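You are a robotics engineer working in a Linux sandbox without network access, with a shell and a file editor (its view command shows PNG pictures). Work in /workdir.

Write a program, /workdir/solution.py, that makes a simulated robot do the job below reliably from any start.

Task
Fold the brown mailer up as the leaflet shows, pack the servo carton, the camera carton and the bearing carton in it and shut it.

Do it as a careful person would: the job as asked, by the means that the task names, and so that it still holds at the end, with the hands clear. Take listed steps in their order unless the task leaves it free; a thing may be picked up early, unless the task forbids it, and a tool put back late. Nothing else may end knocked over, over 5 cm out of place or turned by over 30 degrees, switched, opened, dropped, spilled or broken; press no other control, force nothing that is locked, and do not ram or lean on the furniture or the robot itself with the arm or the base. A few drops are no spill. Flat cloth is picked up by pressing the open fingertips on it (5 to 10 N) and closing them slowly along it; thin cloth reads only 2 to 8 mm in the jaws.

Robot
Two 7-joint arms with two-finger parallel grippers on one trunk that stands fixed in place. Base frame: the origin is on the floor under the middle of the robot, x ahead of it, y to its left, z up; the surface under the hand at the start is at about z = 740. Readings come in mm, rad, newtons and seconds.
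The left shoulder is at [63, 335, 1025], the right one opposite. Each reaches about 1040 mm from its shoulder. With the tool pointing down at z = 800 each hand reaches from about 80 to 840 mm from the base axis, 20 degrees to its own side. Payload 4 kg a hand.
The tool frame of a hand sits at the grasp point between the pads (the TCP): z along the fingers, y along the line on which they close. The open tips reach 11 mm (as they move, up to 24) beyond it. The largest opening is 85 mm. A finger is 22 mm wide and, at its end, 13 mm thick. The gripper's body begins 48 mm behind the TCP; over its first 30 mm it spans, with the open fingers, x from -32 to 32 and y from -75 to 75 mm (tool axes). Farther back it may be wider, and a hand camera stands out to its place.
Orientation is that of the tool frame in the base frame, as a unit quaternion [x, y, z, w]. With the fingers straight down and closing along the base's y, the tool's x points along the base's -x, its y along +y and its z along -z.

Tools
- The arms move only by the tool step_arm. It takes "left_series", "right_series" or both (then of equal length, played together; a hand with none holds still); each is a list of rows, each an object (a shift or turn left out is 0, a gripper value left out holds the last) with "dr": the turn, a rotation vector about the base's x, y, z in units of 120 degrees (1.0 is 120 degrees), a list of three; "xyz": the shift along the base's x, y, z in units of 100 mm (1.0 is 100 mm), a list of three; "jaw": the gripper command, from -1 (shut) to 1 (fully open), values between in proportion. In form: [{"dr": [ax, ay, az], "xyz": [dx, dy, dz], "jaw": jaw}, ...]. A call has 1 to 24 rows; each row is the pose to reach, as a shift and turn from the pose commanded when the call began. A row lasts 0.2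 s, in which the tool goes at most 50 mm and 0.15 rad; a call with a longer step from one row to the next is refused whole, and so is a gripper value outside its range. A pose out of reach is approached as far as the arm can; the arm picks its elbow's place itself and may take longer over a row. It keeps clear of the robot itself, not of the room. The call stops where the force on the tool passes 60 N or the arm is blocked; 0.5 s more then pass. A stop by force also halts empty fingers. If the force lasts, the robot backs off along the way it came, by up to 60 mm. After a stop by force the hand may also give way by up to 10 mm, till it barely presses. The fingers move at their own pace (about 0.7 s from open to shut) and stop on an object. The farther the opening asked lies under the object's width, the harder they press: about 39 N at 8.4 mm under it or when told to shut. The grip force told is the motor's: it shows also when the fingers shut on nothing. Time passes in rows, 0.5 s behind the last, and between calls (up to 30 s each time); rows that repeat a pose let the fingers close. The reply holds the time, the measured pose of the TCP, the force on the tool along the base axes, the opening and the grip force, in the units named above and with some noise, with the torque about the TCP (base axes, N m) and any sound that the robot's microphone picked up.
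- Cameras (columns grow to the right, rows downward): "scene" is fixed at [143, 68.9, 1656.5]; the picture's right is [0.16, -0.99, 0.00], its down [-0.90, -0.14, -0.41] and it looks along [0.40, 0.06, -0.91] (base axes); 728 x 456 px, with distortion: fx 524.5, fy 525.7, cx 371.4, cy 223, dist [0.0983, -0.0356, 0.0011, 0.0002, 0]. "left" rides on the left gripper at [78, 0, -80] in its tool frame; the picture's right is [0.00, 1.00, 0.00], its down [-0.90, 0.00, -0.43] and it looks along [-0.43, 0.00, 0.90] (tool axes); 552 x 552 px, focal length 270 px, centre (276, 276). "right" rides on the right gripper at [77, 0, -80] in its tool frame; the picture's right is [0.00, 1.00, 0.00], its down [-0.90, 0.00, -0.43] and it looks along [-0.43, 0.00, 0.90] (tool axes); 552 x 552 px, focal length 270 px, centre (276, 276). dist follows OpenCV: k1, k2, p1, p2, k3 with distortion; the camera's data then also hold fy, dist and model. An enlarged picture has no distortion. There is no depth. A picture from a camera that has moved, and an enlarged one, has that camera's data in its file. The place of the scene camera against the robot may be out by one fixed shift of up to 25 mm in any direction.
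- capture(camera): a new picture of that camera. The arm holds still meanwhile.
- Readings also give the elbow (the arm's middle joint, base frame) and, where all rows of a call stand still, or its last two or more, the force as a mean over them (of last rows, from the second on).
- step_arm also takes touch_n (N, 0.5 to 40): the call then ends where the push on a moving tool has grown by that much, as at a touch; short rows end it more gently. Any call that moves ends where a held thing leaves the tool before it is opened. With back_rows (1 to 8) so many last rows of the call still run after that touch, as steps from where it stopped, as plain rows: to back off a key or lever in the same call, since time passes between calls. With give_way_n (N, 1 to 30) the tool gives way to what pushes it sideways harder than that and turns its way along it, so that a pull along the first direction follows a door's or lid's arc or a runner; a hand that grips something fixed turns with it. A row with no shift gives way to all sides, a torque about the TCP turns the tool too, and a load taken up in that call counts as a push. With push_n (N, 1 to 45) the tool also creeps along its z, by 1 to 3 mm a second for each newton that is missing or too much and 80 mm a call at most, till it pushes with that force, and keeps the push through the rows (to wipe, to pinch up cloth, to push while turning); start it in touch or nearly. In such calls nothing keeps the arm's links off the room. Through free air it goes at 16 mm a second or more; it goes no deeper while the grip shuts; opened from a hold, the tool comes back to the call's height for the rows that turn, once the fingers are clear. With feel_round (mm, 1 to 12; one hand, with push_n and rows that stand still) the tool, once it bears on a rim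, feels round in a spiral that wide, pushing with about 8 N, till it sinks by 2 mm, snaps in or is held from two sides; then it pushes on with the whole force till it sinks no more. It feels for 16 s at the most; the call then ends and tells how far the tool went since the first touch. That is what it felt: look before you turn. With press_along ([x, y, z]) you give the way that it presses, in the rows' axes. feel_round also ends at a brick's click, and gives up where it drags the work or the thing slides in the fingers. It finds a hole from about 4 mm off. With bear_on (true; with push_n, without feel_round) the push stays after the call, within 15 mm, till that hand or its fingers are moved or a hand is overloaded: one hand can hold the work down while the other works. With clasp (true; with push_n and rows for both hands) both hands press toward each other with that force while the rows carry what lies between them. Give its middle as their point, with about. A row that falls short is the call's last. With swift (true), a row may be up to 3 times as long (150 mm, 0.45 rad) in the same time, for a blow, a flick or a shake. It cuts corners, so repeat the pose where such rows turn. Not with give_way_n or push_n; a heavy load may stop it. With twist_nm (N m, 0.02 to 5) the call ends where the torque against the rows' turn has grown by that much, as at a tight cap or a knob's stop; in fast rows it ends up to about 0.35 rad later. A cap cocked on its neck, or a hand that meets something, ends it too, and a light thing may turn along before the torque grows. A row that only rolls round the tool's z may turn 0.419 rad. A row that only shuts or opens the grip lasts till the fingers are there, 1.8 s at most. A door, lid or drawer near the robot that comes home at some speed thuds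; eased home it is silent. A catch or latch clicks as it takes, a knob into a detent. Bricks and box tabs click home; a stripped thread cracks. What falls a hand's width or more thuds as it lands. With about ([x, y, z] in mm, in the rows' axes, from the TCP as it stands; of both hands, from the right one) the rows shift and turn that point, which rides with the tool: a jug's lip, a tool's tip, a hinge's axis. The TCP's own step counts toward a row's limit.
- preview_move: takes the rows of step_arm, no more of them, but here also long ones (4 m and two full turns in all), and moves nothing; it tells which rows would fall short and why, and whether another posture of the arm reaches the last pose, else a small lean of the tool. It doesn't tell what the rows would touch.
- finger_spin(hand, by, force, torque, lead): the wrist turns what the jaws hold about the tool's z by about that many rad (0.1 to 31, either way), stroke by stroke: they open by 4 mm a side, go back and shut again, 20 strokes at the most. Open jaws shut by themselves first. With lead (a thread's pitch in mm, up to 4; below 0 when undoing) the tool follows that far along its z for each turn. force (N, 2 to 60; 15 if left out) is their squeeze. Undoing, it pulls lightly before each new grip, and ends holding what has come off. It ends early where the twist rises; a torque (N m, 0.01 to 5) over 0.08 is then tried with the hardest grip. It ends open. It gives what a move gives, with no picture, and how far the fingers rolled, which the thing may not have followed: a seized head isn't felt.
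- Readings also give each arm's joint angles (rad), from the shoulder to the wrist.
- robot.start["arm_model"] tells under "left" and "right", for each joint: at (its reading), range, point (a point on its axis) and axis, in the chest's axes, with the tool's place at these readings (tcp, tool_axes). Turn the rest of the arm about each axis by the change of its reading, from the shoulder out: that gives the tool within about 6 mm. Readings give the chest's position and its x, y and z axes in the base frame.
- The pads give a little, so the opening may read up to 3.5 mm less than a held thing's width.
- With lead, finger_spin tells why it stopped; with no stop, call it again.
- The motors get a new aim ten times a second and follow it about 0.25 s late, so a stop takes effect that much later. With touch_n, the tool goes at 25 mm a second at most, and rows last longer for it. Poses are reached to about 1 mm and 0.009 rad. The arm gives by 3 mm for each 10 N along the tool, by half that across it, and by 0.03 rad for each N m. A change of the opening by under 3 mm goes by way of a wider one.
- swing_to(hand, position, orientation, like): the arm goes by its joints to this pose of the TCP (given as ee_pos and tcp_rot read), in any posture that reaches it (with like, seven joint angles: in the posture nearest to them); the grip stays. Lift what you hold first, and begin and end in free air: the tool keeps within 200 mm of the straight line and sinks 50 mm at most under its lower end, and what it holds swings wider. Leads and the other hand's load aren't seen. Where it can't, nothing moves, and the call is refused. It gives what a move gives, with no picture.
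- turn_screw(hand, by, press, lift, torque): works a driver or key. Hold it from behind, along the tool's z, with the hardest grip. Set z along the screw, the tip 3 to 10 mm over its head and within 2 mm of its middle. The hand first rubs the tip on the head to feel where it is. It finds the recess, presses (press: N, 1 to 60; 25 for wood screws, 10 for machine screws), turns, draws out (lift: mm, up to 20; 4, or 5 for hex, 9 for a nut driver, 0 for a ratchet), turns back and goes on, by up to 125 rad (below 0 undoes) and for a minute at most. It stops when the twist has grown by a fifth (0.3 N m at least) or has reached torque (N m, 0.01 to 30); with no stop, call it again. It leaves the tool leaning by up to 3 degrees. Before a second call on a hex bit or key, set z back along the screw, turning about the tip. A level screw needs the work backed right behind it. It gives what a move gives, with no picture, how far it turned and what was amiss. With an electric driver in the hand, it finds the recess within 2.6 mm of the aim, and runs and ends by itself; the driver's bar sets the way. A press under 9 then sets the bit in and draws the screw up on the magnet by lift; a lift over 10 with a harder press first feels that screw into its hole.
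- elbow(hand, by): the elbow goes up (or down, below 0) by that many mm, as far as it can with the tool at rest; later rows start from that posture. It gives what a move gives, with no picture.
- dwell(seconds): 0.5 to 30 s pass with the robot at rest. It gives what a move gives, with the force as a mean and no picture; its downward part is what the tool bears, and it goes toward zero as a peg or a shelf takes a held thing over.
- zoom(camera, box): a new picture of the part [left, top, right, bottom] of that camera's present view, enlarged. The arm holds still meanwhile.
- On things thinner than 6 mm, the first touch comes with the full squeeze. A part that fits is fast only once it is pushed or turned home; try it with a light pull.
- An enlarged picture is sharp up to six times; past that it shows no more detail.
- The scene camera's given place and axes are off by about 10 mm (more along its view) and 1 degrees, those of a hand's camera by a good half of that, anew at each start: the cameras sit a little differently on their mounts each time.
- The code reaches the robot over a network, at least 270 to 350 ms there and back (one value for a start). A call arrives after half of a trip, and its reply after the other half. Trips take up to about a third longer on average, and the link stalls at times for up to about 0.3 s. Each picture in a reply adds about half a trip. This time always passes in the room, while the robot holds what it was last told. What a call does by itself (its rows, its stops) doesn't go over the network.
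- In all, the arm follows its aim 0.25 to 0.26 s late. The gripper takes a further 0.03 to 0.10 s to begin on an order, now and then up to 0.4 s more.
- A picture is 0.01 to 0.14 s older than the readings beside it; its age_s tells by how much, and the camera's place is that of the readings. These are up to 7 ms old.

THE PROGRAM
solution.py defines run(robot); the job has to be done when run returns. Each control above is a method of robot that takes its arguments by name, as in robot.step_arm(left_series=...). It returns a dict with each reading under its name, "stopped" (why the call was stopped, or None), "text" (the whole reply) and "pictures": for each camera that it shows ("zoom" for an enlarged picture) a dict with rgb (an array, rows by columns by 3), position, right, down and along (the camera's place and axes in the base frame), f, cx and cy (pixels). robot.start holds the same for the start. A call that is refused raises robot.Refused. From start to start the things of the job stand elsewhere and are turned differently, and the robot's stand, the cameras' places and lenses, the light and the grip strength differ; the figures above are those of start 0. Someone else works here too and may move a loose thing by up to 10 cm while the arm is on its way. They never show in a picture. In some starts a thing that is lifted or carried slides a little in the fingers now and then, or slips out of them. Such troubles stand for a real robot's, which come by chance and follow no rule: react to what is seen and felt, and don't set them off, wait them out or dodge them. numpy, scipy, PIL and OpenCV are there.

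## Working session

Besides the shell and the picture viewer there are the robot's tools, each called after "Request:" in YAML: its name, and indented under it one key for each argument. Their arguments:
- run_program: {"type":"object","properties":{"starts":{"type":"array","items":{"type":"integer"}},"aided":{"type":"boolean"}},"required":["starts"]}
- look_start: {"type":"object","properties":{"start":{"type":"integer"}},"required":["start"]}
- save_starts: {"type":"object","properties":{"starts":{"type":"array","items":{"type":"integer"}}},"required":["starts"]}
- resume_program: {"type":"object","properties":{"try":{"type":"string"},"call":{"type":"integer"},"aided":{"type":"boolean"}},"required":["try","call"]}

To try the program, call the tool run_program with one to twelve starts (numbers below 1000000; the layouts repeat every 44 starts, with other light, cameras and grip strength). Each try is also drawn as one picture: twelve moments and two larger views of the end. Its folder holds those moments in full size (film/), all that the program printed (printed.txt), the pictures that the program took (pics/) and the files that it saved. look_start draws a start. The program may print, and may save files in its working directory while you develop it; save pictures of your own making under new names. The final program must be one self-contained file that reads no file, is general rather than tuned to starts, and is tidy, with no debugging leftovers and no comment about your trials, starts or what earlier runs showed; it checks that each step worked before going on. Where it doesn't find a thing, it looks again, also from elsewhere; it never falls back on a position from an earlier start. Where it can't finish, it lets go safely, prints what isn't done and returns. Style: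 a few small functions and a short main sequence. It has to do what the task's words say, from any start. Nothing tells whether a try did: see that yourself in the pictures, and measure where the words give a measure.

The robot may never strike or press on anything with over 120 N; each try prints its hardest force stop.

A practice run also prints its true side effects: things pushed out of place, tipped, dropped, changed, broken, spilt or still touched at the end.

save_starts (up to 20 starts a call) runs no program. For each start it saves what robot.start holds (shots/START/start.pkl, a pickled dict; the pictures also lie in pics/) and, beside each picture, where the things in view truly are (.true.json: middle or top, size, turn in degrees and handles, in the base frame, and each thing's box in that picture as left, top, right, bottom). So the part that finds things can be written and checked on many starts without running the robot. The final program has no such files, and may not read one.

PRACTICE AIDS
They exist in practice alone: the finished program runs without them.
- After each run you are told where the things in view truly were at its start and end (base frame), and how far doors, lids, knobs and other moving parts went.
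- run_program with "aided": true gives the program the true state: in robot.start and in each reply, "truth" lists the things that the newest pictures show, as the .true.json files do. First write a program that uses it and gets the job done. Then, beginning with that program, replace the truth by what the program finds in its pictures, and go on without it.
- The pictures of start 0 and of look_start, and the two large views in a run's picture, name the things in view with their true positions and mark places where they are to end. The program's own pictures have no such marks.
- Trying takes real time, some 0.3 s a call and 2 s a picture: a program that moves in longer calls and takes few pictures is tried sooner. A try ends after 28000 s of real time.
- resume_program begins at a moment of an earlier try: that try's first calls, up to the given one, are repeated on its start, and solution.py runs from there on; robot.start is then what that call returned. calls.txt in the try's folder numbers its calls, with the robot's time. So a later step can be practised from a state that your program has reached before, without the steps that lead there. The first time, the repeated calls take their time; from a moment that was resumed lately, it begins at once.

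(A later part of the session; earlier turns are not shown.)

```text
truly, parts that move: brown mailer tuck flap turns from 90 (shut) to 0 (open) degrees: -0 at the start, -35.9 to 114.5 on the way, 88.1 at the end; brown mailer left lid wing turns from 90 (shut) to 0 (open) degrees: 0 at the start, 0 to 163.6 on the way, 90.4 at the end; brown mailer lid turns from 90 (shut) to 0 (open) degrees: -0 at the start, -0.1 to 91.5 on the way, 91.4 at the end; brown mailer left back ear turns from 90 (shut) to 0 (open) degrees: 0 at the start, -1 to 145.3 on the way, 91.2 at the end; brown mailer right front ear turns from 90 (shut) to 0 (open) degrees: -0 at the start, -5.2 to 147.2 on the way, 89.4 at the end; brown mailer right inner wall turns from 90 (shut) to 0 (open) degrees: -0 at the start, -0 to 125.1 on the way, 91 at the end; brown mailer right wall top turns from 90 (shut) to 0 (open) degrees: -0 at the start, -3.1 to 90 on the way, 88.3 at the end; brown mailer right outer wall turns from 90 (shut) to 0 (open) degrees: -0 at the start, -3.6 to 90.6 on the way, 89.5 at the end
make_room: the servo carton is not in the fingers
put_in: the camera carton is not in the fingers
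put_in: the bearing carton is not in the fingers
put_in: the servo carton is not in the fingers
The mailer is folded, packed and shut.

start 21: the program ran to its end; ended at 1499 s after 693 calls; force stops 0; side effects: none; picture: runs/070_start21/film.png
truly, at the start (base frame, mm): brown mailer middle [456.0, 126.0, 741.0], turned -92.0 degrees; servo carton middle [515.0, -161.0, 750.0], turned 57.0 degrees; brown mailer inside top [460.0, 126.0, 742.0], turned -92.0 degrees; camera carton middle [593.0, -195.0, 748.0], turned -164.0 degrees; bearing carton middle [414.0, -190.0, 748.0], turned 55.0 degrees; brown mailer left back ear middle [539.0, 230.0, 741.0], turned to 0.0 degrees (shut 90.0, open 0.0); brown mailer back wall middle [538.0, 124.0, 741.0], turned to -0.0 degrees (shut 90.0, open 0.0); brown mailer left outer wall middle [459.0, 244.0, 741.0], turned to -0.0 degrees (shut 90.0, open 0.0); brown mailer left wall top middle [460.0, 277.0, 741.0], turned to -0.0 degrees (shut 90.0, open 0.0); brown mailer left lid wing middle [621.0, 221.0, 741.0], turned to 0.0 degrees (shut 90.0, open 0.0); brown mailer lid middle [618.0, 122.0, 741.0], turned to -0.0 degrees (shut 90.0, open 0.0); blue plug middle [578.0, -385.0, 745.0], turned -90.0 degrees; brown mailer left inner wall middle [461.0, 309.0, 741.0], turned to -0.0 degrees (shut 90.0, open 0.0); brown mailer left front ear middle [379.0, 235.0, 741.0], turned to -0.0 degrees (shut 90.0, open 0.0); blue lead middle [471.0, -415.0, 742.0]; brown mailer front wall middle [375.0, 128.0, 741.0], turned to 0.0 degrees (shut 90.0, open 0.0)
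truly, at the end (base frame, mm): brown mailer middle [476.0, 140.0, 741.0], turned -79.0 degrees; claw link middle [395.0, 495.0, 757.0], turned -90.0 degrees; pin cap middle [395.0, 418.0, 752.0], turned 90.0 degrees; gear arm middle [460.0, 495.0, 757.0], turned -90.0 degrees; pin cap middle [460.0, 418.0, 752.0], turned 90.0 degrees; brown mailer right wall top middle [493.0, 58.0, 802.0], turned to 88.2 degrees (shut 90.0, open 0.0); parts board middle [510.0, 470.0, 747.0], turned -90.0 degrees; brown mailer right outer wall middle [493.0, 55.0, 772.0], turned to 89.5 degrees (shut 90.0, open 0.0); brown mailer right lid wing middle [493.0, 66.0, 778.0], turned to 92.2 degrees (shut 90.0, open 0.0); brown mailer right inner wall middle [492.0, 61.0, 772.0], turned to 91.1 degrees (shut 90.0, open 0.0); right claw finger middle [582.0, 512.0, 764.0], turned -90.0 degrees; brown mailer left wall top middle [459.0, 223.0, 802.0], turned to 85.8 degrees (shut 90.0, open 0.0); brown mailer lid middle [478.0, 141.0, 800.0], turned to 92.6 degrees (shut 90.0, open 0.0); brown mailer front wall middle [426.0, 130.0, 771.0], turned to 91.0 degrees (shut 90.0, open 0.0); brown mailer tuck flap middle [429.0, 131.0, 771.0], turned to 86.9 degrees (shut 90.0, open 0.0); gear cover middle [588.0, 428.0, 756.0], turned -90.0 degrees
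truly, parts that move: brown mailer left back ear turns from 90 (shut) to 0 (open) degrees: 0 at the start, -1 to 152.5 on the way, 89.4 at the end; brown mailer back wall turns from 90 (shut) to 0 (open) degrees: -0 at the start, -0 to 92.4 on the way, 89.5 at the end; brown mailer left outer wall turns from 90 (shut) to 0 (open) degrees: -0 at the start, -0.2 to 90.5 on the way, 89.6 at the end; brown mailer left wall top turns from 90 (shut) to 0 (open) degrees: -0 at the start, -1.2 to 88.2 on the way, 85.8 at the end; brown mailer left lid wing turns from 90 (shut) to 0 (open) degrees: 0 at the start, 0 to 167.7 on the way, 92.8 at the end; brown mailer lid turns from 90 (shut) to 0 (open) degrees: -0 at the start, -2.7 to 92.7 on the way, 92.6 at the end; brown mailer left inner wall turns from 90 (shut) to 0 (open) degrees: -0 at the start, -0 to 125.5 on the way, 93.4 at the end; brown mailer left front ear turns from 90 (shut) to 0 (open) degrees: -0 at the start, -22.2 to 149.7 on the way, 90 at the end
fold_ear: the mailer has slid away
put_in: the bearing carton is not in the fingers
put_in: the servo carton is not in the fingers
shut: the lid crease stands at 81 degrees
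The mailer is folded, packed and shut.

start 23: the program ran to its end; ended at 1370 s after 646 calls; force stops 1, the hardest at 60 N; side effects: none; picture: runs/070_start23/film.png
truly, at the start (base frame, mm): brown mailer middle [438.0, 60.0, 741.0], turned -85.0 degrees; servo carton middle [554.0, -95.0, 750.0], turned 123.0 degrees; brown mailer inside top [442.0, 61.0, 742.0], turned -85.0 degrees; camera carton middle [341.0, -119.0, 748.0], turned 94.0 degrees; bearing carton middle [658.0, -139.0, 748.0], turned -28.0 degrees; blue plug middle [528.0, -385.0, 745.0], turned -90.0 degrees; blue plug middle [528.0, -445.0, 745.0], turned -90.0 degrees; brown mailer right inner wall middle [453.0, -122.0, 741.0], turned to -0.0 degrees (shut 90.0, open 0.0); blue lead middle [421.0, -415.0, 742.0]; brown mailer right wall top middle [450.0, -90.0, 741.0], turned to -0.0 degrees (shut 90.0, open 0.0); brown mailer right back ear middle [526.0, -39.0, 741.0], turned to 0.0 degrees (shut 90.0, open 0.0); brown mailer left outer wall middle [428.0, 178.0, 741.0], turned to -0.0 degrees (shut 90.0, open 0.0); brown mailer left wall top middle [426.0, 211.0, 741.0], turned to -0.0 degrees (shut 90.0, open 0.0); brown mailer left inner wall middle [423.0, 243.0, 741.0], turned to -0.0 degrees (shut 90.0, open 0.0); brown mailer right outer wall middle [447.0, -57.0, 741.0], turned to -0.0 degrees (shut 90.0, open 0.0); brown mailer right lid wing middle [607.0, -26.0, 741.0], turned to 0.0 degrees (shut 90.0, open 0.0)
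truly, at the end (base frame, mm): brown mailer middle [455.0, 147.0, 741.0], turned -71.0 degrees; servo carton middle [386.0, 131.0, 768.0], turned -162.0 degrees; brown mailer inside top [459.0, 148.0, 742.0], turned -71.0 degrees; camera carton middle [490.0, 111.0, 750.0], turned 20.0 degrees; bearing carton middle [425.0, 188.0, 750.0], turned 15.0 degrees; claw link middle [345.0, 495.0, 757.0], turned -90.0 degrees; gear arm middle [410.0, 495.0, 757.0], turned -90.0 degrees; pin cap middle [345.0, 418.0, 752.0], turned 90.0 degrees; pin cap middle [410.0, 418.0, 752.0], turned 90.0 degrees; brown mailer left lid wing middle [478.0, 261.0, 852.0], turned to 0.1 degrees (shut 90.0, open 0.0); parts board middle [460.0, 470.0, 747.0], turned -90.0 degrees; brown mailer right lid wing middle [544.0, 73.0, 852.0], turned to 1.2 degrees (shut 90.0, open 0.0); brown mailer right wall top middle [483.0, 67.0, 802.0], turned to 85.8 degrees (shut 90.0, open 0.0); brown mailer right front ear middle [455.0, 58.0, 771.0], turned to 89.4 degrees (shut 90.0, open 0.0); right claw finger middle [532.0, 512.0, 764.0], turned -90.0 degrees; brown mailer tuck flap middle [513.0, 168.0, 928.0], turned to -1.2 degrees (shut 90.0, open 0.0)
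truly, parts that move: brown mailer right inner wall turns from 90 (shut) to 0 (open) degrees: -0 at the start, -0 to 126.2 on the way, 93.5 at the end; brown mailer right wall top turns from 90 (shut) to 0 (open) degrees: -0 at the start, -3.5 to 89.9 on the way, 85.8 at the end; brown mailer right back ear turns from 90 (shut) to 0 (open) degrees: 0 at the start, -5.7 to 146.6 on the way, 89.4 at the end; brown mailer left outer wall turns from 90 (shut) to 0 (open) degrees: -0 at the start, -0.1 to 90.6 on the way, 89.5 at the end; brown mailer left wall top turns from 90 (shut) to 0 (open) degrees: -0 at the start, -3.6 to 87.8 on the way, 86.2 at the end; brown mailer left inner wall turns from 90 (shut) to 0 (open) degrees: -0 at the start, -0 to 125 on the way, 93.1 at the end; brown mailer right outer wall turns from 90 (shut) to 0 (open) degrees: -0 at the start, -3 to 90.5 on the way, 89.5 at the end; brown mailer right lid wing turns from 90 (shut) to 0 (open) degrees: 0 at the start, 0 to 1.8 on the way, 1.2 at the end
put_in: the camera carton is not in the fingers
put_in: the camera carton is not in the fingers
put_in: the servo carton is not in the fingers
put_in: the servo carton is not in the fingers
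put_in: the servo carton does not stay in its place
put_in: the servo carton does not stay in its place
put_in: the servo carton does not stay in its place
Not done: put_in, fold_wing, fold_tuck, fold_wing, shut, square_ends

start 26: the program ran to its end; ended at 1400 s after 685 calls; force stops 0; side effects: none; picture: runs/070_start26/film.png
truly, at the start (base frame, mm): brown mailer middle [368.0, 125.0, 741.0], turned -93.0 degrees; servo carton middle [448.0, -94.0, 750.0], turned -163.0 degrees; brown mailer inside top [372.0, 125.0, 742.0], turned -93.0 degrees; camera carton middle [378.0, -174.0, 748.0], turned 153.0 degrees; bearing carton middle [570.0, -103.0, 748.0], turned -156.0 degrees; brown mailer left back ear middle [455.0, 227.0, 741.0], turned to 0.0 degrees (shut 90.0, open 0.0); brown mailer left lid wing middle [536.0, 215.0, 741.0], turned to 0.0 degrees (shut 90.0, open 0.0); blue plug middle [478.0, -385.0, 745.0], turned -90.0 degrees; brown mailer left outer wall middle [375.0, 242.0, 741.0], turned to -0.0 degrees (shut 90.0, open 0.0); brown mailer left wall top middle [377.0, 275.0, 741.0], turned to -0.0 degrees (shut 90.0, open 0.0); brown mailer right inner wall middle [357.0, -57.0, 741.0], turned to -0.0 degrees (shut 90.0, open 0.0); brown mailer left inner wall middle [379.0, 308.0, 741.0], turned to -0.0 degrees (shut 90.0, open 0.0); brown mailer right lid wing middle [524.0, 16.0, 741.0], turned to 0.0 degrees (shut 90.0, open 0.0); brown mailer back wall middle [450.0, 120.0, 741.0], turned to -0.0 degrees (shut 90.0, open 0.0); brown mailer lid middle [530.0, 115.0, 741.0], turned to -0.0 degrees (shut 90.0, open 0.0); brown mailer right back ear middle [442.0, 14.0, 741.0], turned to 0.0 degrees (shut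 90.0, open 0.0)
truly, at the end (base frame, mm): gear arm middle [360.0, 495.0, 757.0], turned -90.0 degrees; pin cap middle [360.0, 418.0, 752.0], turned 90.0 degrees; claw link middle [295.0, 495.0, 757.0], turned -90.0 degrees; parts board middle [410.0, 470.0, 747.0], turned -90.0 degrees; pin cap middle [295.0, 418.0, 752.0], turned 90.0 degrees; brown mailer right wall top middle [487.0, 44.0, 802.0], turned to 84.9 degrees (shut 90.0, open 0.0); right claw finger middle [482.0, 512.0, 764.0], turned -90.0 degrees; gear cover middle [488.0, 428.0, 756.0], turned -90.0 degrees; brown mailer right lid wing middle [485.0, 51.0, 778.0], turned to 89.9 degrees (shut 90.0, open 0.0); brown mailer right outer wall middle [487.0, 41.0, 772.0], turned to 89.6 degrees (shut 90.0, open 0.0); brown mailer right inner wall middle [486.0, 47.0, 773.0], turned to 94.4 degrees (shut 90.0, open 0.0); brown mailer lid middle [468.0, 127.0, 800.0], turned to 90.9 degrees (shut 90.0, open 0.0); brown mailer front wall middle [418.0, 115.0, 771.0], turned to 89.2 degrees (shut 90.0, open 0.0); brown mailer tuck flap middle [420.0, 116.0, 771.0], turned to 88.6 degrees (shut 90.0, open 0.0); thumb nut middle [530.0, 610.0, 748.0], turned 90.0 degrees; brown mailer left wall top middle [450.0, 209.0, 802.0], turned to 85.1 degrees (shut 90.0, open 0.0)
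truly, parts that move: brown mailer left back ear turns from 90 (shut) to 0 (open) degrees: 0 at the start, -1.1 to 145.1 on the way, 89.4 at the end; brown mailer left lid wing turns from 90 (shut) to 0 (open) degrees: 0 at the start, 0 to 161.7 on the way, 90.1 at the end; brown mailer left outer wall turns from 90 (shut) to 0 (open) degrees: -0 at the start, -0 to 90.5 on the way, 89.6 at the end; brown mailer left wall top turns from 90 (shut) to 0 (open) degrees: -0 at the start, -2.9 to 86 on the way, 85.1 at the end; brown mailer right inner wall turns from 90 (shut) to 0 (open) degrees: -0 at the start, -0 to 125.7 on the way, 94.4 at the end; brown mailer left inner wall turns from 90 (shut) to 0 (open) degrees: -0 at the start, -0 to 126.2 on the way, 94.2 at the end; brown mailer right lid wing turns from 90 (shut) to 0 (open) degrees: 0 at the start, 0 to 163.3 on the way, 89.9 at the end; brown mailer back wall turns from 90 (shut) to 0 (open) degrees: -0 at the start, -0.1 to 91.3 on the way, 91.2 at the end
make_room: the servo carton is not in the fingers
put_in: the camera carton is not in the fingers
put_in: the bearing carton is not in the fingers
put_in: the servo carton is not in the fingers
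The mailer is folded, packed and shut.

start 27: the program ran to its end; ended at 1415 s after 674 calls; force stops 0; side effects: none; picture: runs/070_start27/film.png
truly, at the start (base frame, mm): brown mailer middle [356.0, 193.0, 741.0], turned -109.0 degrees; servo carton middle [527.0, -50.0, 750.0], turned 89.0 degrees; brown mailer inside top [360.0, 192.0, 742.0], turned -109.0 degrees; camera carton middle [595.0, -126.0, 748.0], turned -103.0 degrees; bearing carton middle [688.0, -102.0, 748.0], turned 107.0 degrees; brown mailer left back ear middle [466.0, 268.0, 741.0], turned to 0.0 degrees (shut 90.0, open 0.0); brown mailer left lid wing middle [541.0, 235.0, 741.0], turned to 0.0 degrees (shut 90.0, open 0.0); brown mailer back wall middle [433.0, 167.0, 741.0], turned to -0.0 degrees (shut 90.0, open 0.0); brown mailer left outer wall middle [394.0, 304.0, 741.0], turned to -0.0 degrees (shut 90.0, open 0.0); brown mailer lid middle [509.0, 141.0, 741.0], turned to -0.0 degrees (shut 90.0, open 0.0); brown mailer left wall top middle [404.0, 336.0, 741.0], turned to -0.0 degrees (shut 90.0, open 0.0); brown mailer left inner wall middle [414.0, 366.0, 741.0], turned to -0.0 degrees (shut 90.0, open 0.0); brown mailer tuck flap middle [582.0, 117.0, 741.0], turned to -0.0 degrees (shut 90.0, open 0.0); brown mailer left front ear middle [314.0, 320.0, 741.0], turned to -0.0 degrees (shut 90.0, open 0.0); brown mailer right lid wing middle [477.0, 47.0, 741.0], turned to 0.0 degrees (shut 90.0, open 0.0); brown mailer right back ear middle [397.0, 66.0, 741.0], turned to 0.0 degrees (shut 90.0, open 0.0)
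truly, at the end (base frame, mm): brown mailer middle [473.0, 145.0, 741.0], turned -79.0 degrees; pin cap middle [345.0, 468.0, 752.0], turned 90.0 degrees; pin cap middle [410.0, 468.0, 752.0], turned 90.0 degrees; gear arm middle [410.0, 545.0, 757.0], turned -90.0 degrees; brown mailer right wall top middle [489.0, 62.0, 802.0], turned to 90.3 degrees (shut 90.0, open 0.0); parts board middle [460.0, 520.0, 747.0], turned -90.0 degrees; gear cover middle [538.0, 478.0, 756.0], turned -90.0 degrees; brown mailer right lid wing middle [488.0, 70.0, 778.0], turned to 91.1 degrees (shut 90.0, open 0.0); brown mailer right outer wall middle [490.0, 60.0, 772.0], turned to 89.5 degrees (shut 90.0, open 0.0); brown mailer right inner wall middle [489.0, 66.0, 772.0], turned to 89.0 degrees (shut 90.0, open 0.0); right claw finger middle [532.0, 562.0, 764.0], turned -90.0 degrees; brown mailer left wall top middle [457.0, 228.0, 802.0], turned to 86.4 degrees (shut 90.0, open 0.0); brown mailer lid middle [473.0, 145.0, 800.0], turned to 90.8 degrees (shut 90.0, open 0.0); brown mailer front wall middle [423.0, 136.0, 771.0], turned to 89.2 degrees (shut 90.0, open 0.0); brown mailer tuck flap middle [425.0, 136.0, 771.0], turned to 88.8 degrees (shut 90.0, open 0.0); brown mailer left outer wall middle [457.0, 231.0, 772.0], turned to 89.6 degrees (shut 90.0, open 0.0)
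truly, parts that move: brown mailer left back ear turns from 90 (shut) to 0 (open) degrees: 0 at the start, -1.1 to 151.7 on the way, 89.4 at the end; brown mailer left lid wing turns from 90 (shut) to 0 (open) degrees: 0 at the start, 0 to 164.6 on the way, 91.1 at the end; brown mailer back wall turns from 90 (shut) to 0 (open) degrees: -0 at the start, -0.1 to 92.4 on the way, 91.2 at the end; brown mailer left outer wall turns from 90 (shut) to 0 (open) degrees: -0 at the start, -0 to 90.5 on the way, 89.6 at the end; brown mailer lid turns from 90 (shut) to 0 (open) degrees: -0 at the start, -1.3 to 91.3 on the way, 90.8 at the end; brown mailer left wall top turns from 90 (shut) to 0 (open) degrees: -0 at the start, -3.9 to 88.8 on the way, 86.4 at the end; brown mailer left inner wall turns from 90 (shut) to 0 (open) degrees: -0 at the start, -0 to 127.7 on the way, 92.9 at the end; brown mailer tuck flap turns from 90 (shut) to 0 (open) degrees: -0 at the start, -37.1 to 117 on the way, 88.8 at the end
put_in: the camera carton is not in the fingers
put_in: the bearing carton is not in the fingers
put_in: the servo carton is not in the fingers
The mailer is folded, packed and shut.

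start 28: the program ran to its end; ended at 1325 s after 651 calls; force stops 0; side effects: none; picture: runs/070_start28/film.png
truly, at the start (base frame, mm): brown mailer middle [341.0, 150.0, 741.0], turned -82.0 degrees; servo carton middle [405.0, -146.0, 750.0], turned -21.0 degrees; brown mailer inside top [345.0, 151.0, 742.0], turned -82.0 degrees; camera carton middle [543.0, -81.0, 748.0], turned -109.0 degrees; bearing carton middle [596.0, -161.0, 748.0], turned 108.0 degrees; brown mailer lid middle [501.0, 172.0, 741.0], turned to -0.0 degrees (shut 90.0, open 0.0); brown mailer left lid wing middle [488.0, 271.0, 741.0], turned to 0.0 degrees (shut 90.0, open 0.0); brown mailer tuck flap middle [577.0, 183.0, 741.0], turned to -0.0 degrees (shut 90.0, open 0.0); brown mailer back wall middle [422.0, 161.0, 741.0], turned to -0.0 degrees (shut 90.0, open 0.0); brown mailer left back ear middle [406.0, 267.0, 741.0], turned to 0.0 degrees (shut 90.0, open 0.0); brown mailer right lid wing middle [515.0, 74.0, 741.0], turned to 0.0 degrees (shut 90.0, open 0.0); brown mailer right back ear middle [435.0, 56.0, 741.0], turned to 0.0 degrees (shut 90.0, open 0.0); brown mailer left outer wall middle [325.0, 267.0, 741.0], turned to -0.0 degrees (shut 90.0, open 0.0); gear cover middle [488.0, 428.0, 756.0], turned -90.0 degrees; brown mailer left wall top middle [321.0, 300.0, 741.0], turned to -0.0 degrees (shut 90.0, open 0.0); leaflet middle [766.0, 135.0, 873.0], turned -93.0 degrees
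truly, at the end (base frame, mm): gear arm middle [360.0, 495.0, 757.0], turned -90.0 degrees; pin cap middle [360.0, 418.0, 752.0], turned 90.0 degrees; claw link middle [295.0, 495.0, 757.0], turned -90.0 degrees; parts board middle [410.0, 470.0, 747.0], turned -90.0 degrees; pin cap middle [295.0, 418.0, 752.0], turned 90.0 degrees; right claw finger middle [482.0, 512.0, 764.0], turned -90.0 degrees; brown mailer right wall top middle [490.0, 61.0, 802.0], turned to 87.4 degrees (shut 90.0, open 0.0); gear cover middle [488.0, 428.0, 756.0], turned -90.0 degrees; brown mailer right outer wall middle [490.0, 58.0, 772.0], turned to 89.6 degrees (shut 90.0, open 0.0); brown mailer right lid wing middle [489.0, 68.0, 777.0], turned to 90.3 degrees (shut 90.0, open 0.0); brown mailer right inner wall middle [489.0, 64.0, 773.0], turned to 91.9 degrees (shut 90.0, open 0.0); brown mailer left wall top middle [459.0, 227.0, 802.0], turned to 85.5 degrees (shut 90.0, open 0.0); brown mailer lid middle [475.0, 144.0, 800.0], turned to 91.4 degrees (shut 90.0, open 0.0); brown mailer front wall middle [424.0, 134.0, 771.0], turned to 89.6 degrees (shut 90.0, open 0.0); thumb nut middle [530.0, 610.0, 748.0], turned 90.0 degrees; brown mailer tuck flap middle [426.0, 135.0, 771.0], turned to 88.2 degrees (shut 90.0, open 0.0)
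truly, parts that move: brown mailer lid turns from 90 (shut) to 0 (open) degrees: -0 at the start, -2.4 to 91.4 on the way, 91.4 at the end; brown mailer left lid wing turns from 90 (shut) to 0 (open) degrees: 0 at the start, 0 to 163.2 on the way, 89.9 at the end; brown mailer tuck flap turns from 90 (shut) to 0 (open) degrees: -0 at the start, -35.6 to 114.5 on the way, 88.2 at the end; brown mailer back wall turns from 90 (shut) to 0 (open) degrees: -0 at the start, -0.1 to 92.4 on the way, 90.8 at the end; brown mailer left back ear turns from 90 (shut) to 0 (open) degrees: 0 at the start, -1 to 149.2 on the way, 90 at the end; brown mailer right lid wing turns from 90 (shut) to 0 (open) degrees: 0 at the start, 0 to 163.8 on the way, 90.3 at the end; brown mailer right back ear turns from 90 (shut) to 0 (open) degrees: 0 at the start, -8.6 to 149.2 on the way, 89.5 at the end; brown mailer left outer wall turns from 90 (shut) to 0 (open) degrees: -0 at the start, -0 to 90.6 on the way, 89.6 at the end
put_in: the camera carton is not in the fingers
put_in: the bearing carton is not in the fingers
The mailer is folded, packed and shut.

start 29: the program ran to its end; ended at 1432 s after 639 calls; force stops 0; side effects: none; picture: runs/070_start29/film.png
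truly, at the start (base frame, mm): brown mailer middle [532.0, 154.0, 741.0], turned -168.0 degrees; servo carton middle [631.0, -133.0, 750.0], turned -45.0 degrees; brown mailer inside top [533.0, 150.0, 742.0], turned -168.0 degrees; camera carton middle [621.0, -231.0, 748.0], turned 53.0 degrees; bearing carton middle [714.0, -181.0, 748.0], turned 63.0 degrees; brown mailer front wall middle [515.0, 234.0, 741.0], turned to 0.0 degrees (shut 90.0, open 0.0); brown mailer right front ear middle [411.0, 211.0, 741.0], turned to -0.0 degrees (shut 90.0, open 0.0); brown mailer tuck flap middle [581.0, -79.0, 741.0], turned to -0.0 degrees (shut 90.0, open 0.0); brown mailer right outer wall middle [417.0, 130.0, 741.0], turned to -0.0 degrees (shut 90.0, open 0.0); brown mailer left front ear middle [620.0, 255.0, 741.0], turned to -0.0 degrees (shut 90.0, open 0.0); brown mailer right wall top middle [385.0, 123.0, 741.0], turned to -0.0 degrees (shut 90.0, open 0.0); brown mailer right lid wing middle [468.0, -25.0, 741.0], turned to 0.0 degrees (shut 90.0, open 0.0); brown mailer left outer wall middle [647.0, 179.0, 741.0], turned to -0.0 degrees (shut 90.0, open 0.0); pin cap middle [510.0, 418.0, 752.0], turned 90.0 degrees; brown mailer back wall middle [549.0, 74.0, 741.0], turned to -0.0 degrees (shut 90.0, open 0.0); pin cap middle [445.0, 418.0, 752.0], turned 90.0 degrees
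truly, at the end (base frame, mm): brown mailer middle [473.0, 145.0, 741.0], turned -79.0 degrees; claw link middle [445.0, 495.0, 757.0], turned -90.0 degrees; pin cap middle [445.0, 418.0, 752.0], turned 90.0 degrees; brown mailer right wall top middle [490.0, 62.0, 802.0], turned to 85.3 degrees (shut 90.0, open 0.0); gear arm middle [510.0, 495.0, 757.0], turned -90.0 degrees; pin cap middle [510.0, 418.0, 752.0], turned 90.0 degrees; brown mailer right outer wall middle [490.0, 59.0, 772.0], turned to 89.6 degrees (shut 90.0, open 0.0); brown mailer right lid wing middle [491.0, 70.0, 778.0], turned to 92.2 degrees (shut 90.0, open 0.0); brown mailer right inner wall middle [489.0, 65.0, 773.0], turned to 94.0 degrees (shut 90.0, open 0.0); brown mailer left wall top middle [457.0, 228.0, 802.0], turned to 84.6 degrees (shut 90.0, open 0.0); parts board middle [560.0, 470.0, 747.0], turned -90.0 degrees; brown mailer lid middle [476.0, 145.0, 800.0], turned to 92.4 degrees (shut 90.0, open 0.0); brown mailer front wall middle [424.0, 135.0, 771.0], turned to 91.2 degrees (shut 90.0, open 0.0); brown mailer tuck flap middle [426.0, 136.0, 772.0], turned to 87.1 degrees (shut 90.0, open 0.0); brown mailer left outer wall middle [456.0, 231.0, 772.0], turned to 89.6 degrees (shut 90.0, open 0.0); brown mailer left lid wing middle [461.0, 221.0, 778.0], turned to 91.6 degrees (shut 90.0, open 0.0)
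truly, parts that move: brown mailer front wall turns from 90 (shut) to 0 (open) degrees: 0 at the start, 0 to 147.6 on the way, 91.2 at the end; brown mailer right front ear turns from 90 (shut) to 0 (open) degrees: -0 at the start, -22.9 to 146.9 on the way, 89.4 at the end; brown mailer tuck flap turns from 90 (shut) to 0 (open) degrees: -0 at the start, -37.5 to 118 on the way, 87.1 at the end; brown mailer right outer wall turns from 90 (shut) to 0 (open) degrees: -0 at the start, -1.4 to 90.5 on the way, 89.6 at the end; brown mailer left front ear turns from 90 (shut) to 0 (open) degrees: -0 at the start, -21.5 to 148.5 on the way, 90.1 at the end; brown mailer right wall top turns from 90 (shut) to 0 (open) degrees: -0 at the start, -3.2 to 90.7 on the way, 85.3 at the end; brown mailer right lid wing turns from 90 (shut) to 0 (open) degrees: 0 at the start, -2.1 to 165.5 on the way, 92.2 at the end; brown mailer left outer wall turns from 90 (shut) to 0 (open) degrees: -0 at the start, -0 to 90.5 on the way, 89.6 at the end
put_in: the camera carton is not in the fingers
put_in: the servo carton is not in the fingers
shut: the lid crease stands at 80 degrees
The mailer is folded, packed and shut.

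start 30: the program ran to its end; ended at 1545 s after 722 calls; force stops 0; side effects: none; picture: runs/070_start30/film.png
truly, at the start (base frame, mm): brown mailer middle [389.0, 200.0, 741.0], turned -102.0 degrees; servo carton middle [575.0, 24.0, 750.0], turned 80.0 degrees; brown mailer inside top [393.0, 199.0, 742.0], turned -102.0 degrees; camera carton middle [517.0, -84.0, 748.0], turned -168.0 degrees; bearing carton middle [394.0, -68.0, 748.0], turned 114.0 degrees; brown mailer left lid wing middle [569.0, 264.0, 741.0], turned to 0.0 degrees (shut 90.0, open 0.0); brown mailer left back ear middle [490.0, 288.0, 741.0], turned to 0.0 degrees (shut 90.0, open 0.0); brown mailer left wall top middle [420.0, 348.0, 741.0], turned to -0.0 degrees (shut 90.0, open 0.0); brown mailer left outer wall middle [414.0, 315.0, 741.0], turned to -0.0 degrees (shut 90.0, open 0.0); brown mailer left inner wall middle [427.0, 379.0, 741.0], turned to -0.0 degrees (shut 90.0, open 0.0); brown mailer lid middle [548.0, 167.0, 741.0], turned to -0.0 degrees (shut 90.0, open 0.0); brown mailer back wall middle [469.0, 183.0, 741.0], turned to -0.0 degrees (shut 90.0, open 0.0); brown mailer tuck flap middle [623.0, 151.0, 741.0], turned to -0.0 degrees (shut 90.0, open 0.0); leaflet middle [791.0, 182.0, 873.0], turned -91.0 degrees; gear cover middle [538.0, 528.0, 756.0], turned -90.0 degrees; brown mailer left front ear middle [333.0, 321.0, 741.0], turned to -0.0 degrees (shut 90.0, open 0.0)
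truly, at the end (base frame, mm): pin cap middle [345.0, 518.0, 752.0], turned 90.0 degrees; pin cap middle [410.0, 518.0, 752.0], turned 90.0 degrees; claw link middle [345.0, 595.0, 757.0], turned -90.0 degrees; gear arm middle [410.0, 595.0, 757.0], turned -90.0 degrees; parts board middle [460.0, 570.0, 747.0], turned -90.0 degrees; brown mailer left wall top middle [495.0, 273.0, 802.0], turned to 83.5 degrees (shut 90.0, open 0.0); gear cover middle [538.0, 528.0, 756.0], turned -90.0 degrees; brown mailer right wall top middle [512.0, 105.0, 802.0], turned to 86.1 degrees (shut 90.0, open 0.0); brown mailer left outer wall middle [495.0, 276.0, 772.0], turned to 89.6 degrees (shut 90.0, open 0.0); right claw finger middle [532.0, 612.0, 764.0], turned -90.0 degrees; brown mailer left lid wing middle [497.0, 266.0, 778.0], turned to 91.5 degrees (shut 90.0, open 0.0); brown mailer left inner wall middle [496.0, 270.0, 773.0], turned to 95.8 degrees (shut 90.0, open 0.0); brown mailer right outer wall middle [512.0, 103.0, 772.0], turned to 89.6 degrees (shut 90.0, open 0.0); brown mailer right lid wing middle [512.0, 113.0, 778.0], turned to 90.8 degrees (shut 90.0, open 0.0); brown mailer right inner wall middle [511.0, 109.0, 773.0], turned to 93.2 degrees (shut 90.0, open 0.0); blue lead middle [421.0, -315.0, 742.0]
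truly, parts that move: brown mailer left lid wing turns from 90 (shut) to 0 (open) degrees: 0 at the start, 0 to 165.9 on the way, 91.5 at the end; brown mailer left back ear turns from 90 (shut) to 0 (open) degrees: 0 at the start, -1 to 152.1 on the way, 90 at the end; brown mailer left wall top turns from 90 (shut) to 0 (open) degrees: -0 at the start, -3.3 to 87.7 on the way, 83.5 at the end; brown mailer left outer wall turns from 90 (shut) to 0 (open) degrees: -0 at the start, -0.1 to 90.5 on the way, 89.6 at the end; brown mailer left inner wall turns from 90 (shut) to 0 (open) degrees: -0 at the start, -0 to 127.9 on the way, 95.8 at the end; brown mailer lid turns from 90 (shut) to 0 (open) degrees: -0 at the start, -3.5 to 91.4 on the way, 91.3 at the end; brown mailer back wall turns from 90 (shut) to 0 (open) degrees: -0 at the start, -0.1 to 92.4 on the way, 90.8 at the end; brown mailer tuck flap turns from 90 (shut) to 0 (open) degrees: -0 at the start, -37.1 to 116.3 on the way, 88.2 at the end
put_in: the camera carton is not in the fingers
put_in: the bearing carton is not in the fingers
put_in: the servo carton is not in the fingers
shut: the lid crease stands at 79 degrees
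shut: the lid crease stands at 78 degrees
The mailer is folded, packed and shut.

start 7: the program ran to its end; ended at 1379 s after 682 calls; force stops 0; side effects: none; picture: runs/070_start7/film.png
truly, at the start (base frame, mm): brown mailer middle [385.0, 180.0, 741.0], turned -62.0 degrees; servo carton middle [485.0, -115.0, 750.0], turned 28.0 degrees; brown mailer inside top [389.0, 182.0, 742.0], turned -62.0 degrees; camera carton middle [582.0, -48.0, 748.0], turned 101.0 degrees; bearing carton middle [587.0, 45.0, 748.0], turned 113.0 degrees; brown mailer left lid wing middle [483.0, 343.0, 741.0], turned to 0.0 degrees (shut 90.0, open 0.0); brown mailer lid middle [529.0, 255.0, 741.0], turned to -0.0 degrees (shut 90.0, open 0.0); brown mailer left back ear middle [407.0, 311.0, 741.0], turned to 0.0 degrees (shut 90.0, open 0.0); brown mailer tuck flap middle [596.0, 291.0, 741.0], turned to -0.0 degrees (shut 90.0, open 0.0); brown mailer back wall middle [458.0, 218.0, 741.0], turned to -0.0 degrees (shut 90.0, open 0.0); gear cover middle [538.0, 478.0, 756.0], turned -90.0 degrees; pin cap middle [410.0, 468.0, 752.0], turned 90.0 degrees; brown mailer left outer wall middle [331.0, 284.0, 741.0], turned to -0.0 degrees (shut 90.0, open 0.0); brown mailer right lid wing middle [575.0, 167.0, 741.0], turned to 0.0 degrees (shut 90.0, open 0.0); brown mailer left wall top middle [315.0, 313.0, 741.0], turned to -0.0 degrees (shut 90.0, open 0.0); blue plug middle [528.0, -335.0, 745.0], turned -90.0 degrees
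truly, at the end (base frame, mm): brown mailer middle [475.0, 142.0, 741.0], turned -81.0 degrees; pin cap middle [345.0, 468.0, 752.0], turned 90.0 degrees; pin cap middle [410.0, 468.0, 752.0], turned 90.0 degrees; claw link middle [345.0, 545.0, 757.0], turned -90.0 degrees; gear arm middle [410.0, 545.0, 757.0], turned -90.0 degrees; brown mailer right wall top middle [488.0, 59.0, 802.0], turned to 84.2 degrees (shut 90.0, open 0.0); parts board middle [460.0, 520.0, 747.0], turned -90.0 degrees; gear cover middle [538.0, 478.0, 756.0], turned -90.0 degrees; brown mailer right outer wall middle [489.0, 56.0, 772.0], turned to 89.6 degrees (shut 90.0, open 0.0); brown mailer right lid wing middle [489.0, 67.0, 778.0], turned to 93.0 degrees (shut 90.0, open 0.0); brown mailer right inner wall middle [488.0, 62.0, 773.0], turned to 95.1 degrees (shut 90.0, open 0.0); right claw finger middle [532.0, 562.0, 764.0], turned -90.0 degrees; brown mailer left wall top middle [461.0, 225.0, 802.0], turned to 85.5 degrees (shut 90.0, open 0.0); brown mailer lid middle [476.0, 142.0, 800.0], turned to 92.2 degrees (shut 90.0, open 0.0); brown mailer front wall middle [424.0, 134.0, 771.0], turned to 90.6 degrees (shut 90.0, open 0.0); brown mailer tuck flap middle [427.0, 134.0, 771.0], turned to 87.3 degrees (shut 90.0, open 0.0)
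truly, parts that move: brown mailer left lid wing turns from 90 (shut) to 0 (open) degrees: 0 at the start, 0 to 165.5 on the way, 91.5 at the end; brown mailer lid turns from 90 (shut) to 0 (open) degrees: -0 at the start, -0.8 to 92.4 on the way, 92.2 at the end; brown mailer left back ear turns from 90 (shut) to 0 (open) degrees: 0 at the start, -1 to 143.1 on the way, 89.4 at the end; brown mailer tuck flap turns from 90 (shut) to 0 (open) degrees: -0 at the start, -38.3 to 117.7 on the way, 87.3 at the end; brown mailer back wall turns from 90 (shut) to 0 (open) degrees: -0 at the start, -0.1 to 91.8 on the way, 89.9 at the end; brown mailer left outer wall turns from 90 (shut) to 0 (open) degrees: -0 at the start, -0 to 90.6 on the way, 89.6 at the end; brown mailer right lid wing turns from 90 (shut) to 0 (open) degrees: 0 at the start, 0 to 168.7 on the way, 93 at the end; brown mailer left wall top turns from 90 (shut) to 0 (open) degrees: -0 at the start, -2.9 to 87.4 on the way, 85.5 at the end
put_in: the camera carton is not in the fingers
put_in: the bearing carton is not in the fingers
put_in: the servo carton is not in the fingers
The mailer is folded, packed and shut.

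start 22: the program ran to its end; ended at 1399 s after 672 calls; force stops 2, the hardest at 60 N; side effects: none; picture: runs/070_start22/film.png
truly, at the start (base frame, mm): brown mailer middle [537.0, 191.0, 741.0], turned -138.0 degrees; servo carton middle [454.0, -123.0, 750.0], turned 54.0 degrees; brown mailer inside top [539.0, 188.0, 742.0], turned -138.0 degrees; camera carton middle [741.0, -168.0, 748.0], turned 144.0 degrees; bearing carton middle [658.0, -143.0, 748.0], turned 157.0 degrees; brown mailer front wall middle [483.0, 252.0, 741.0], turned to 0.0 degrees (shut 90.0, open 0.0); brown mailer left front ear middle [563.0, 321.0, 741.0], turned to -0.0 degrees (shut 90.0, open 0.0); brown mailer right front ear middle [404.0, 180.0, 741.0], turned to -0.0 degrees (shut 90.0, open 0.0); pin cap middle [510.0, 418.0, 752.0], turned 90.0 degrees; pin cap middle [445.0, 418.0, 752.0], turned 90.0 degrees; brown mailer left outer wall middle [625.0, 269.0, 741.0], turned to -0.0 degrees (shut 90.0, open 0.0); brown mailer right outer wall middle [449.0, 113.0, 741.0], turned to -0.0 degrees (shut 90.0, open 0.0); brown mailer back wall middle [591.0, 130.0, 741.0], turned to -0.0 degrees (shut 90.0, open 0.0); brown mailer left wall top middle [649.0, 291.0, 741.0], turned to -0.0 degrees (shut 90.0, open 0.0); brown mailer right wall top middle [424.0, 91.0, 741.0], turned to -0.0 degrees (shut 90.0, open 0.0); brown mailer left back ear middle [669.0, 202.0, 741.0], turned to 0.0 degrees (shut 90.0, open 0.0)
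truly, at the end (base frame, mm): brown mailer middle [487.0, 145.0, 741.0], turned -77.0 degrees; claw link middle [445.0, 495.0, 757.0], turned -90.0 degrees; pin cap middle [445.0, 418.0, 752.0], turned 90.0 degrees; gear arm middle [510.0, 495.0, 757.0], turned -90.0 degrees; brown mailer right wall top middle [505.0, 62.0, 802.0], turned to 86.3 degrees (shut 90.0, open 0.0); pin cap middle [510.0, 418.0, 752.0], turned 90.0 degrees; brown mailer right outer wall middle [506.0, 59.0, 772.0], turned to 89.6 degrees (shut 90.0, open 0.0); brown mailer right lid wing middle [504.0, 70.0, 778.0], turned to 91.3 degrees (shut 90.0, open 0.0); brown mailer right inner wall middle [504.0, 65.0, 773.0], turned to 93.0 degrees (shut 90.0, open 0.0); parts board middle [560.0, 470.0, 747.0], turned -90.0 degrees; brown mailer left wall top middle [468.0, 227.0, 802.0], turned to 85.9 degrees (shut 90.0, open 0.0); brown mailer front wall middle [436.0, 133.0, 771.0], turned to 89.4 degrees (shut 90.0, open 0.0); brown mailer tuck flap middle [439.0, 134.0, 771.0], turned to 88.5 degrees (shut 90.0, open 0.0); brown mailer lid middle [487.0, 145.0, 800.0], turned to 91.1 degrees (shut 90.0, open 0.0); brown mailer left outer wall middle [467.0, 230.0, 772.0], turned to 89.6 degrees (shut 90.0, open 0.0); brown mailer left lid wing middle [470.0, 220.0, 778.0], turned to 91.1 degrees (shut 90.0, open 0.0)
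truly, parts that move: brown mailer front wall turns from 90 (shut) to 0 (open) degrees: 0 at the start, 0 to 147.2 on the way, 89.4 at the end; brown mailer left front ear turns from 90 (shut) to 0 (open) degrees: -0 at the start, -20.2 to 150.8 on the way, 90 at the end; brown mailer right front ear turns from 90 (shut) to 0 (open) degrees: -0 at the start, -20.2 to 151.2 on the way, 89.4 at the end; brown mailer left outer wall turns from 90 (shut) to 0 (open) degrees: -0 at the start, -0 to 90.5 on the way, 89.6 at the end; brown mailer right outer wall turns from 90 (shut) to 0 (open) degrees: -0 at the start, -1.4 to 90.5 on the way, 89.6 at the end; brown mailer back wall turns from 90 (shut) to 0 (open) degrees: -0 at the start, -0 to 92.4 on the way, 91 at the end; brown mailer left wall top turns from 90 (shut) to 0 (open) degrees: -0 at the start, -2.8 to 88.4 on the way, 85.9 at the end; brown mailer right wall top turns from 90 (shut) to 0 (open) degrees: -0 at the start, -2.9 to 90.5 on the way, 86.3 at the end
put_in: the camera carton is not in the fingers
put_in: the bearing carton is not in the fingers
put_in: the servo carton is not in the fingers
The mailer is folded, packed and shut.
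```

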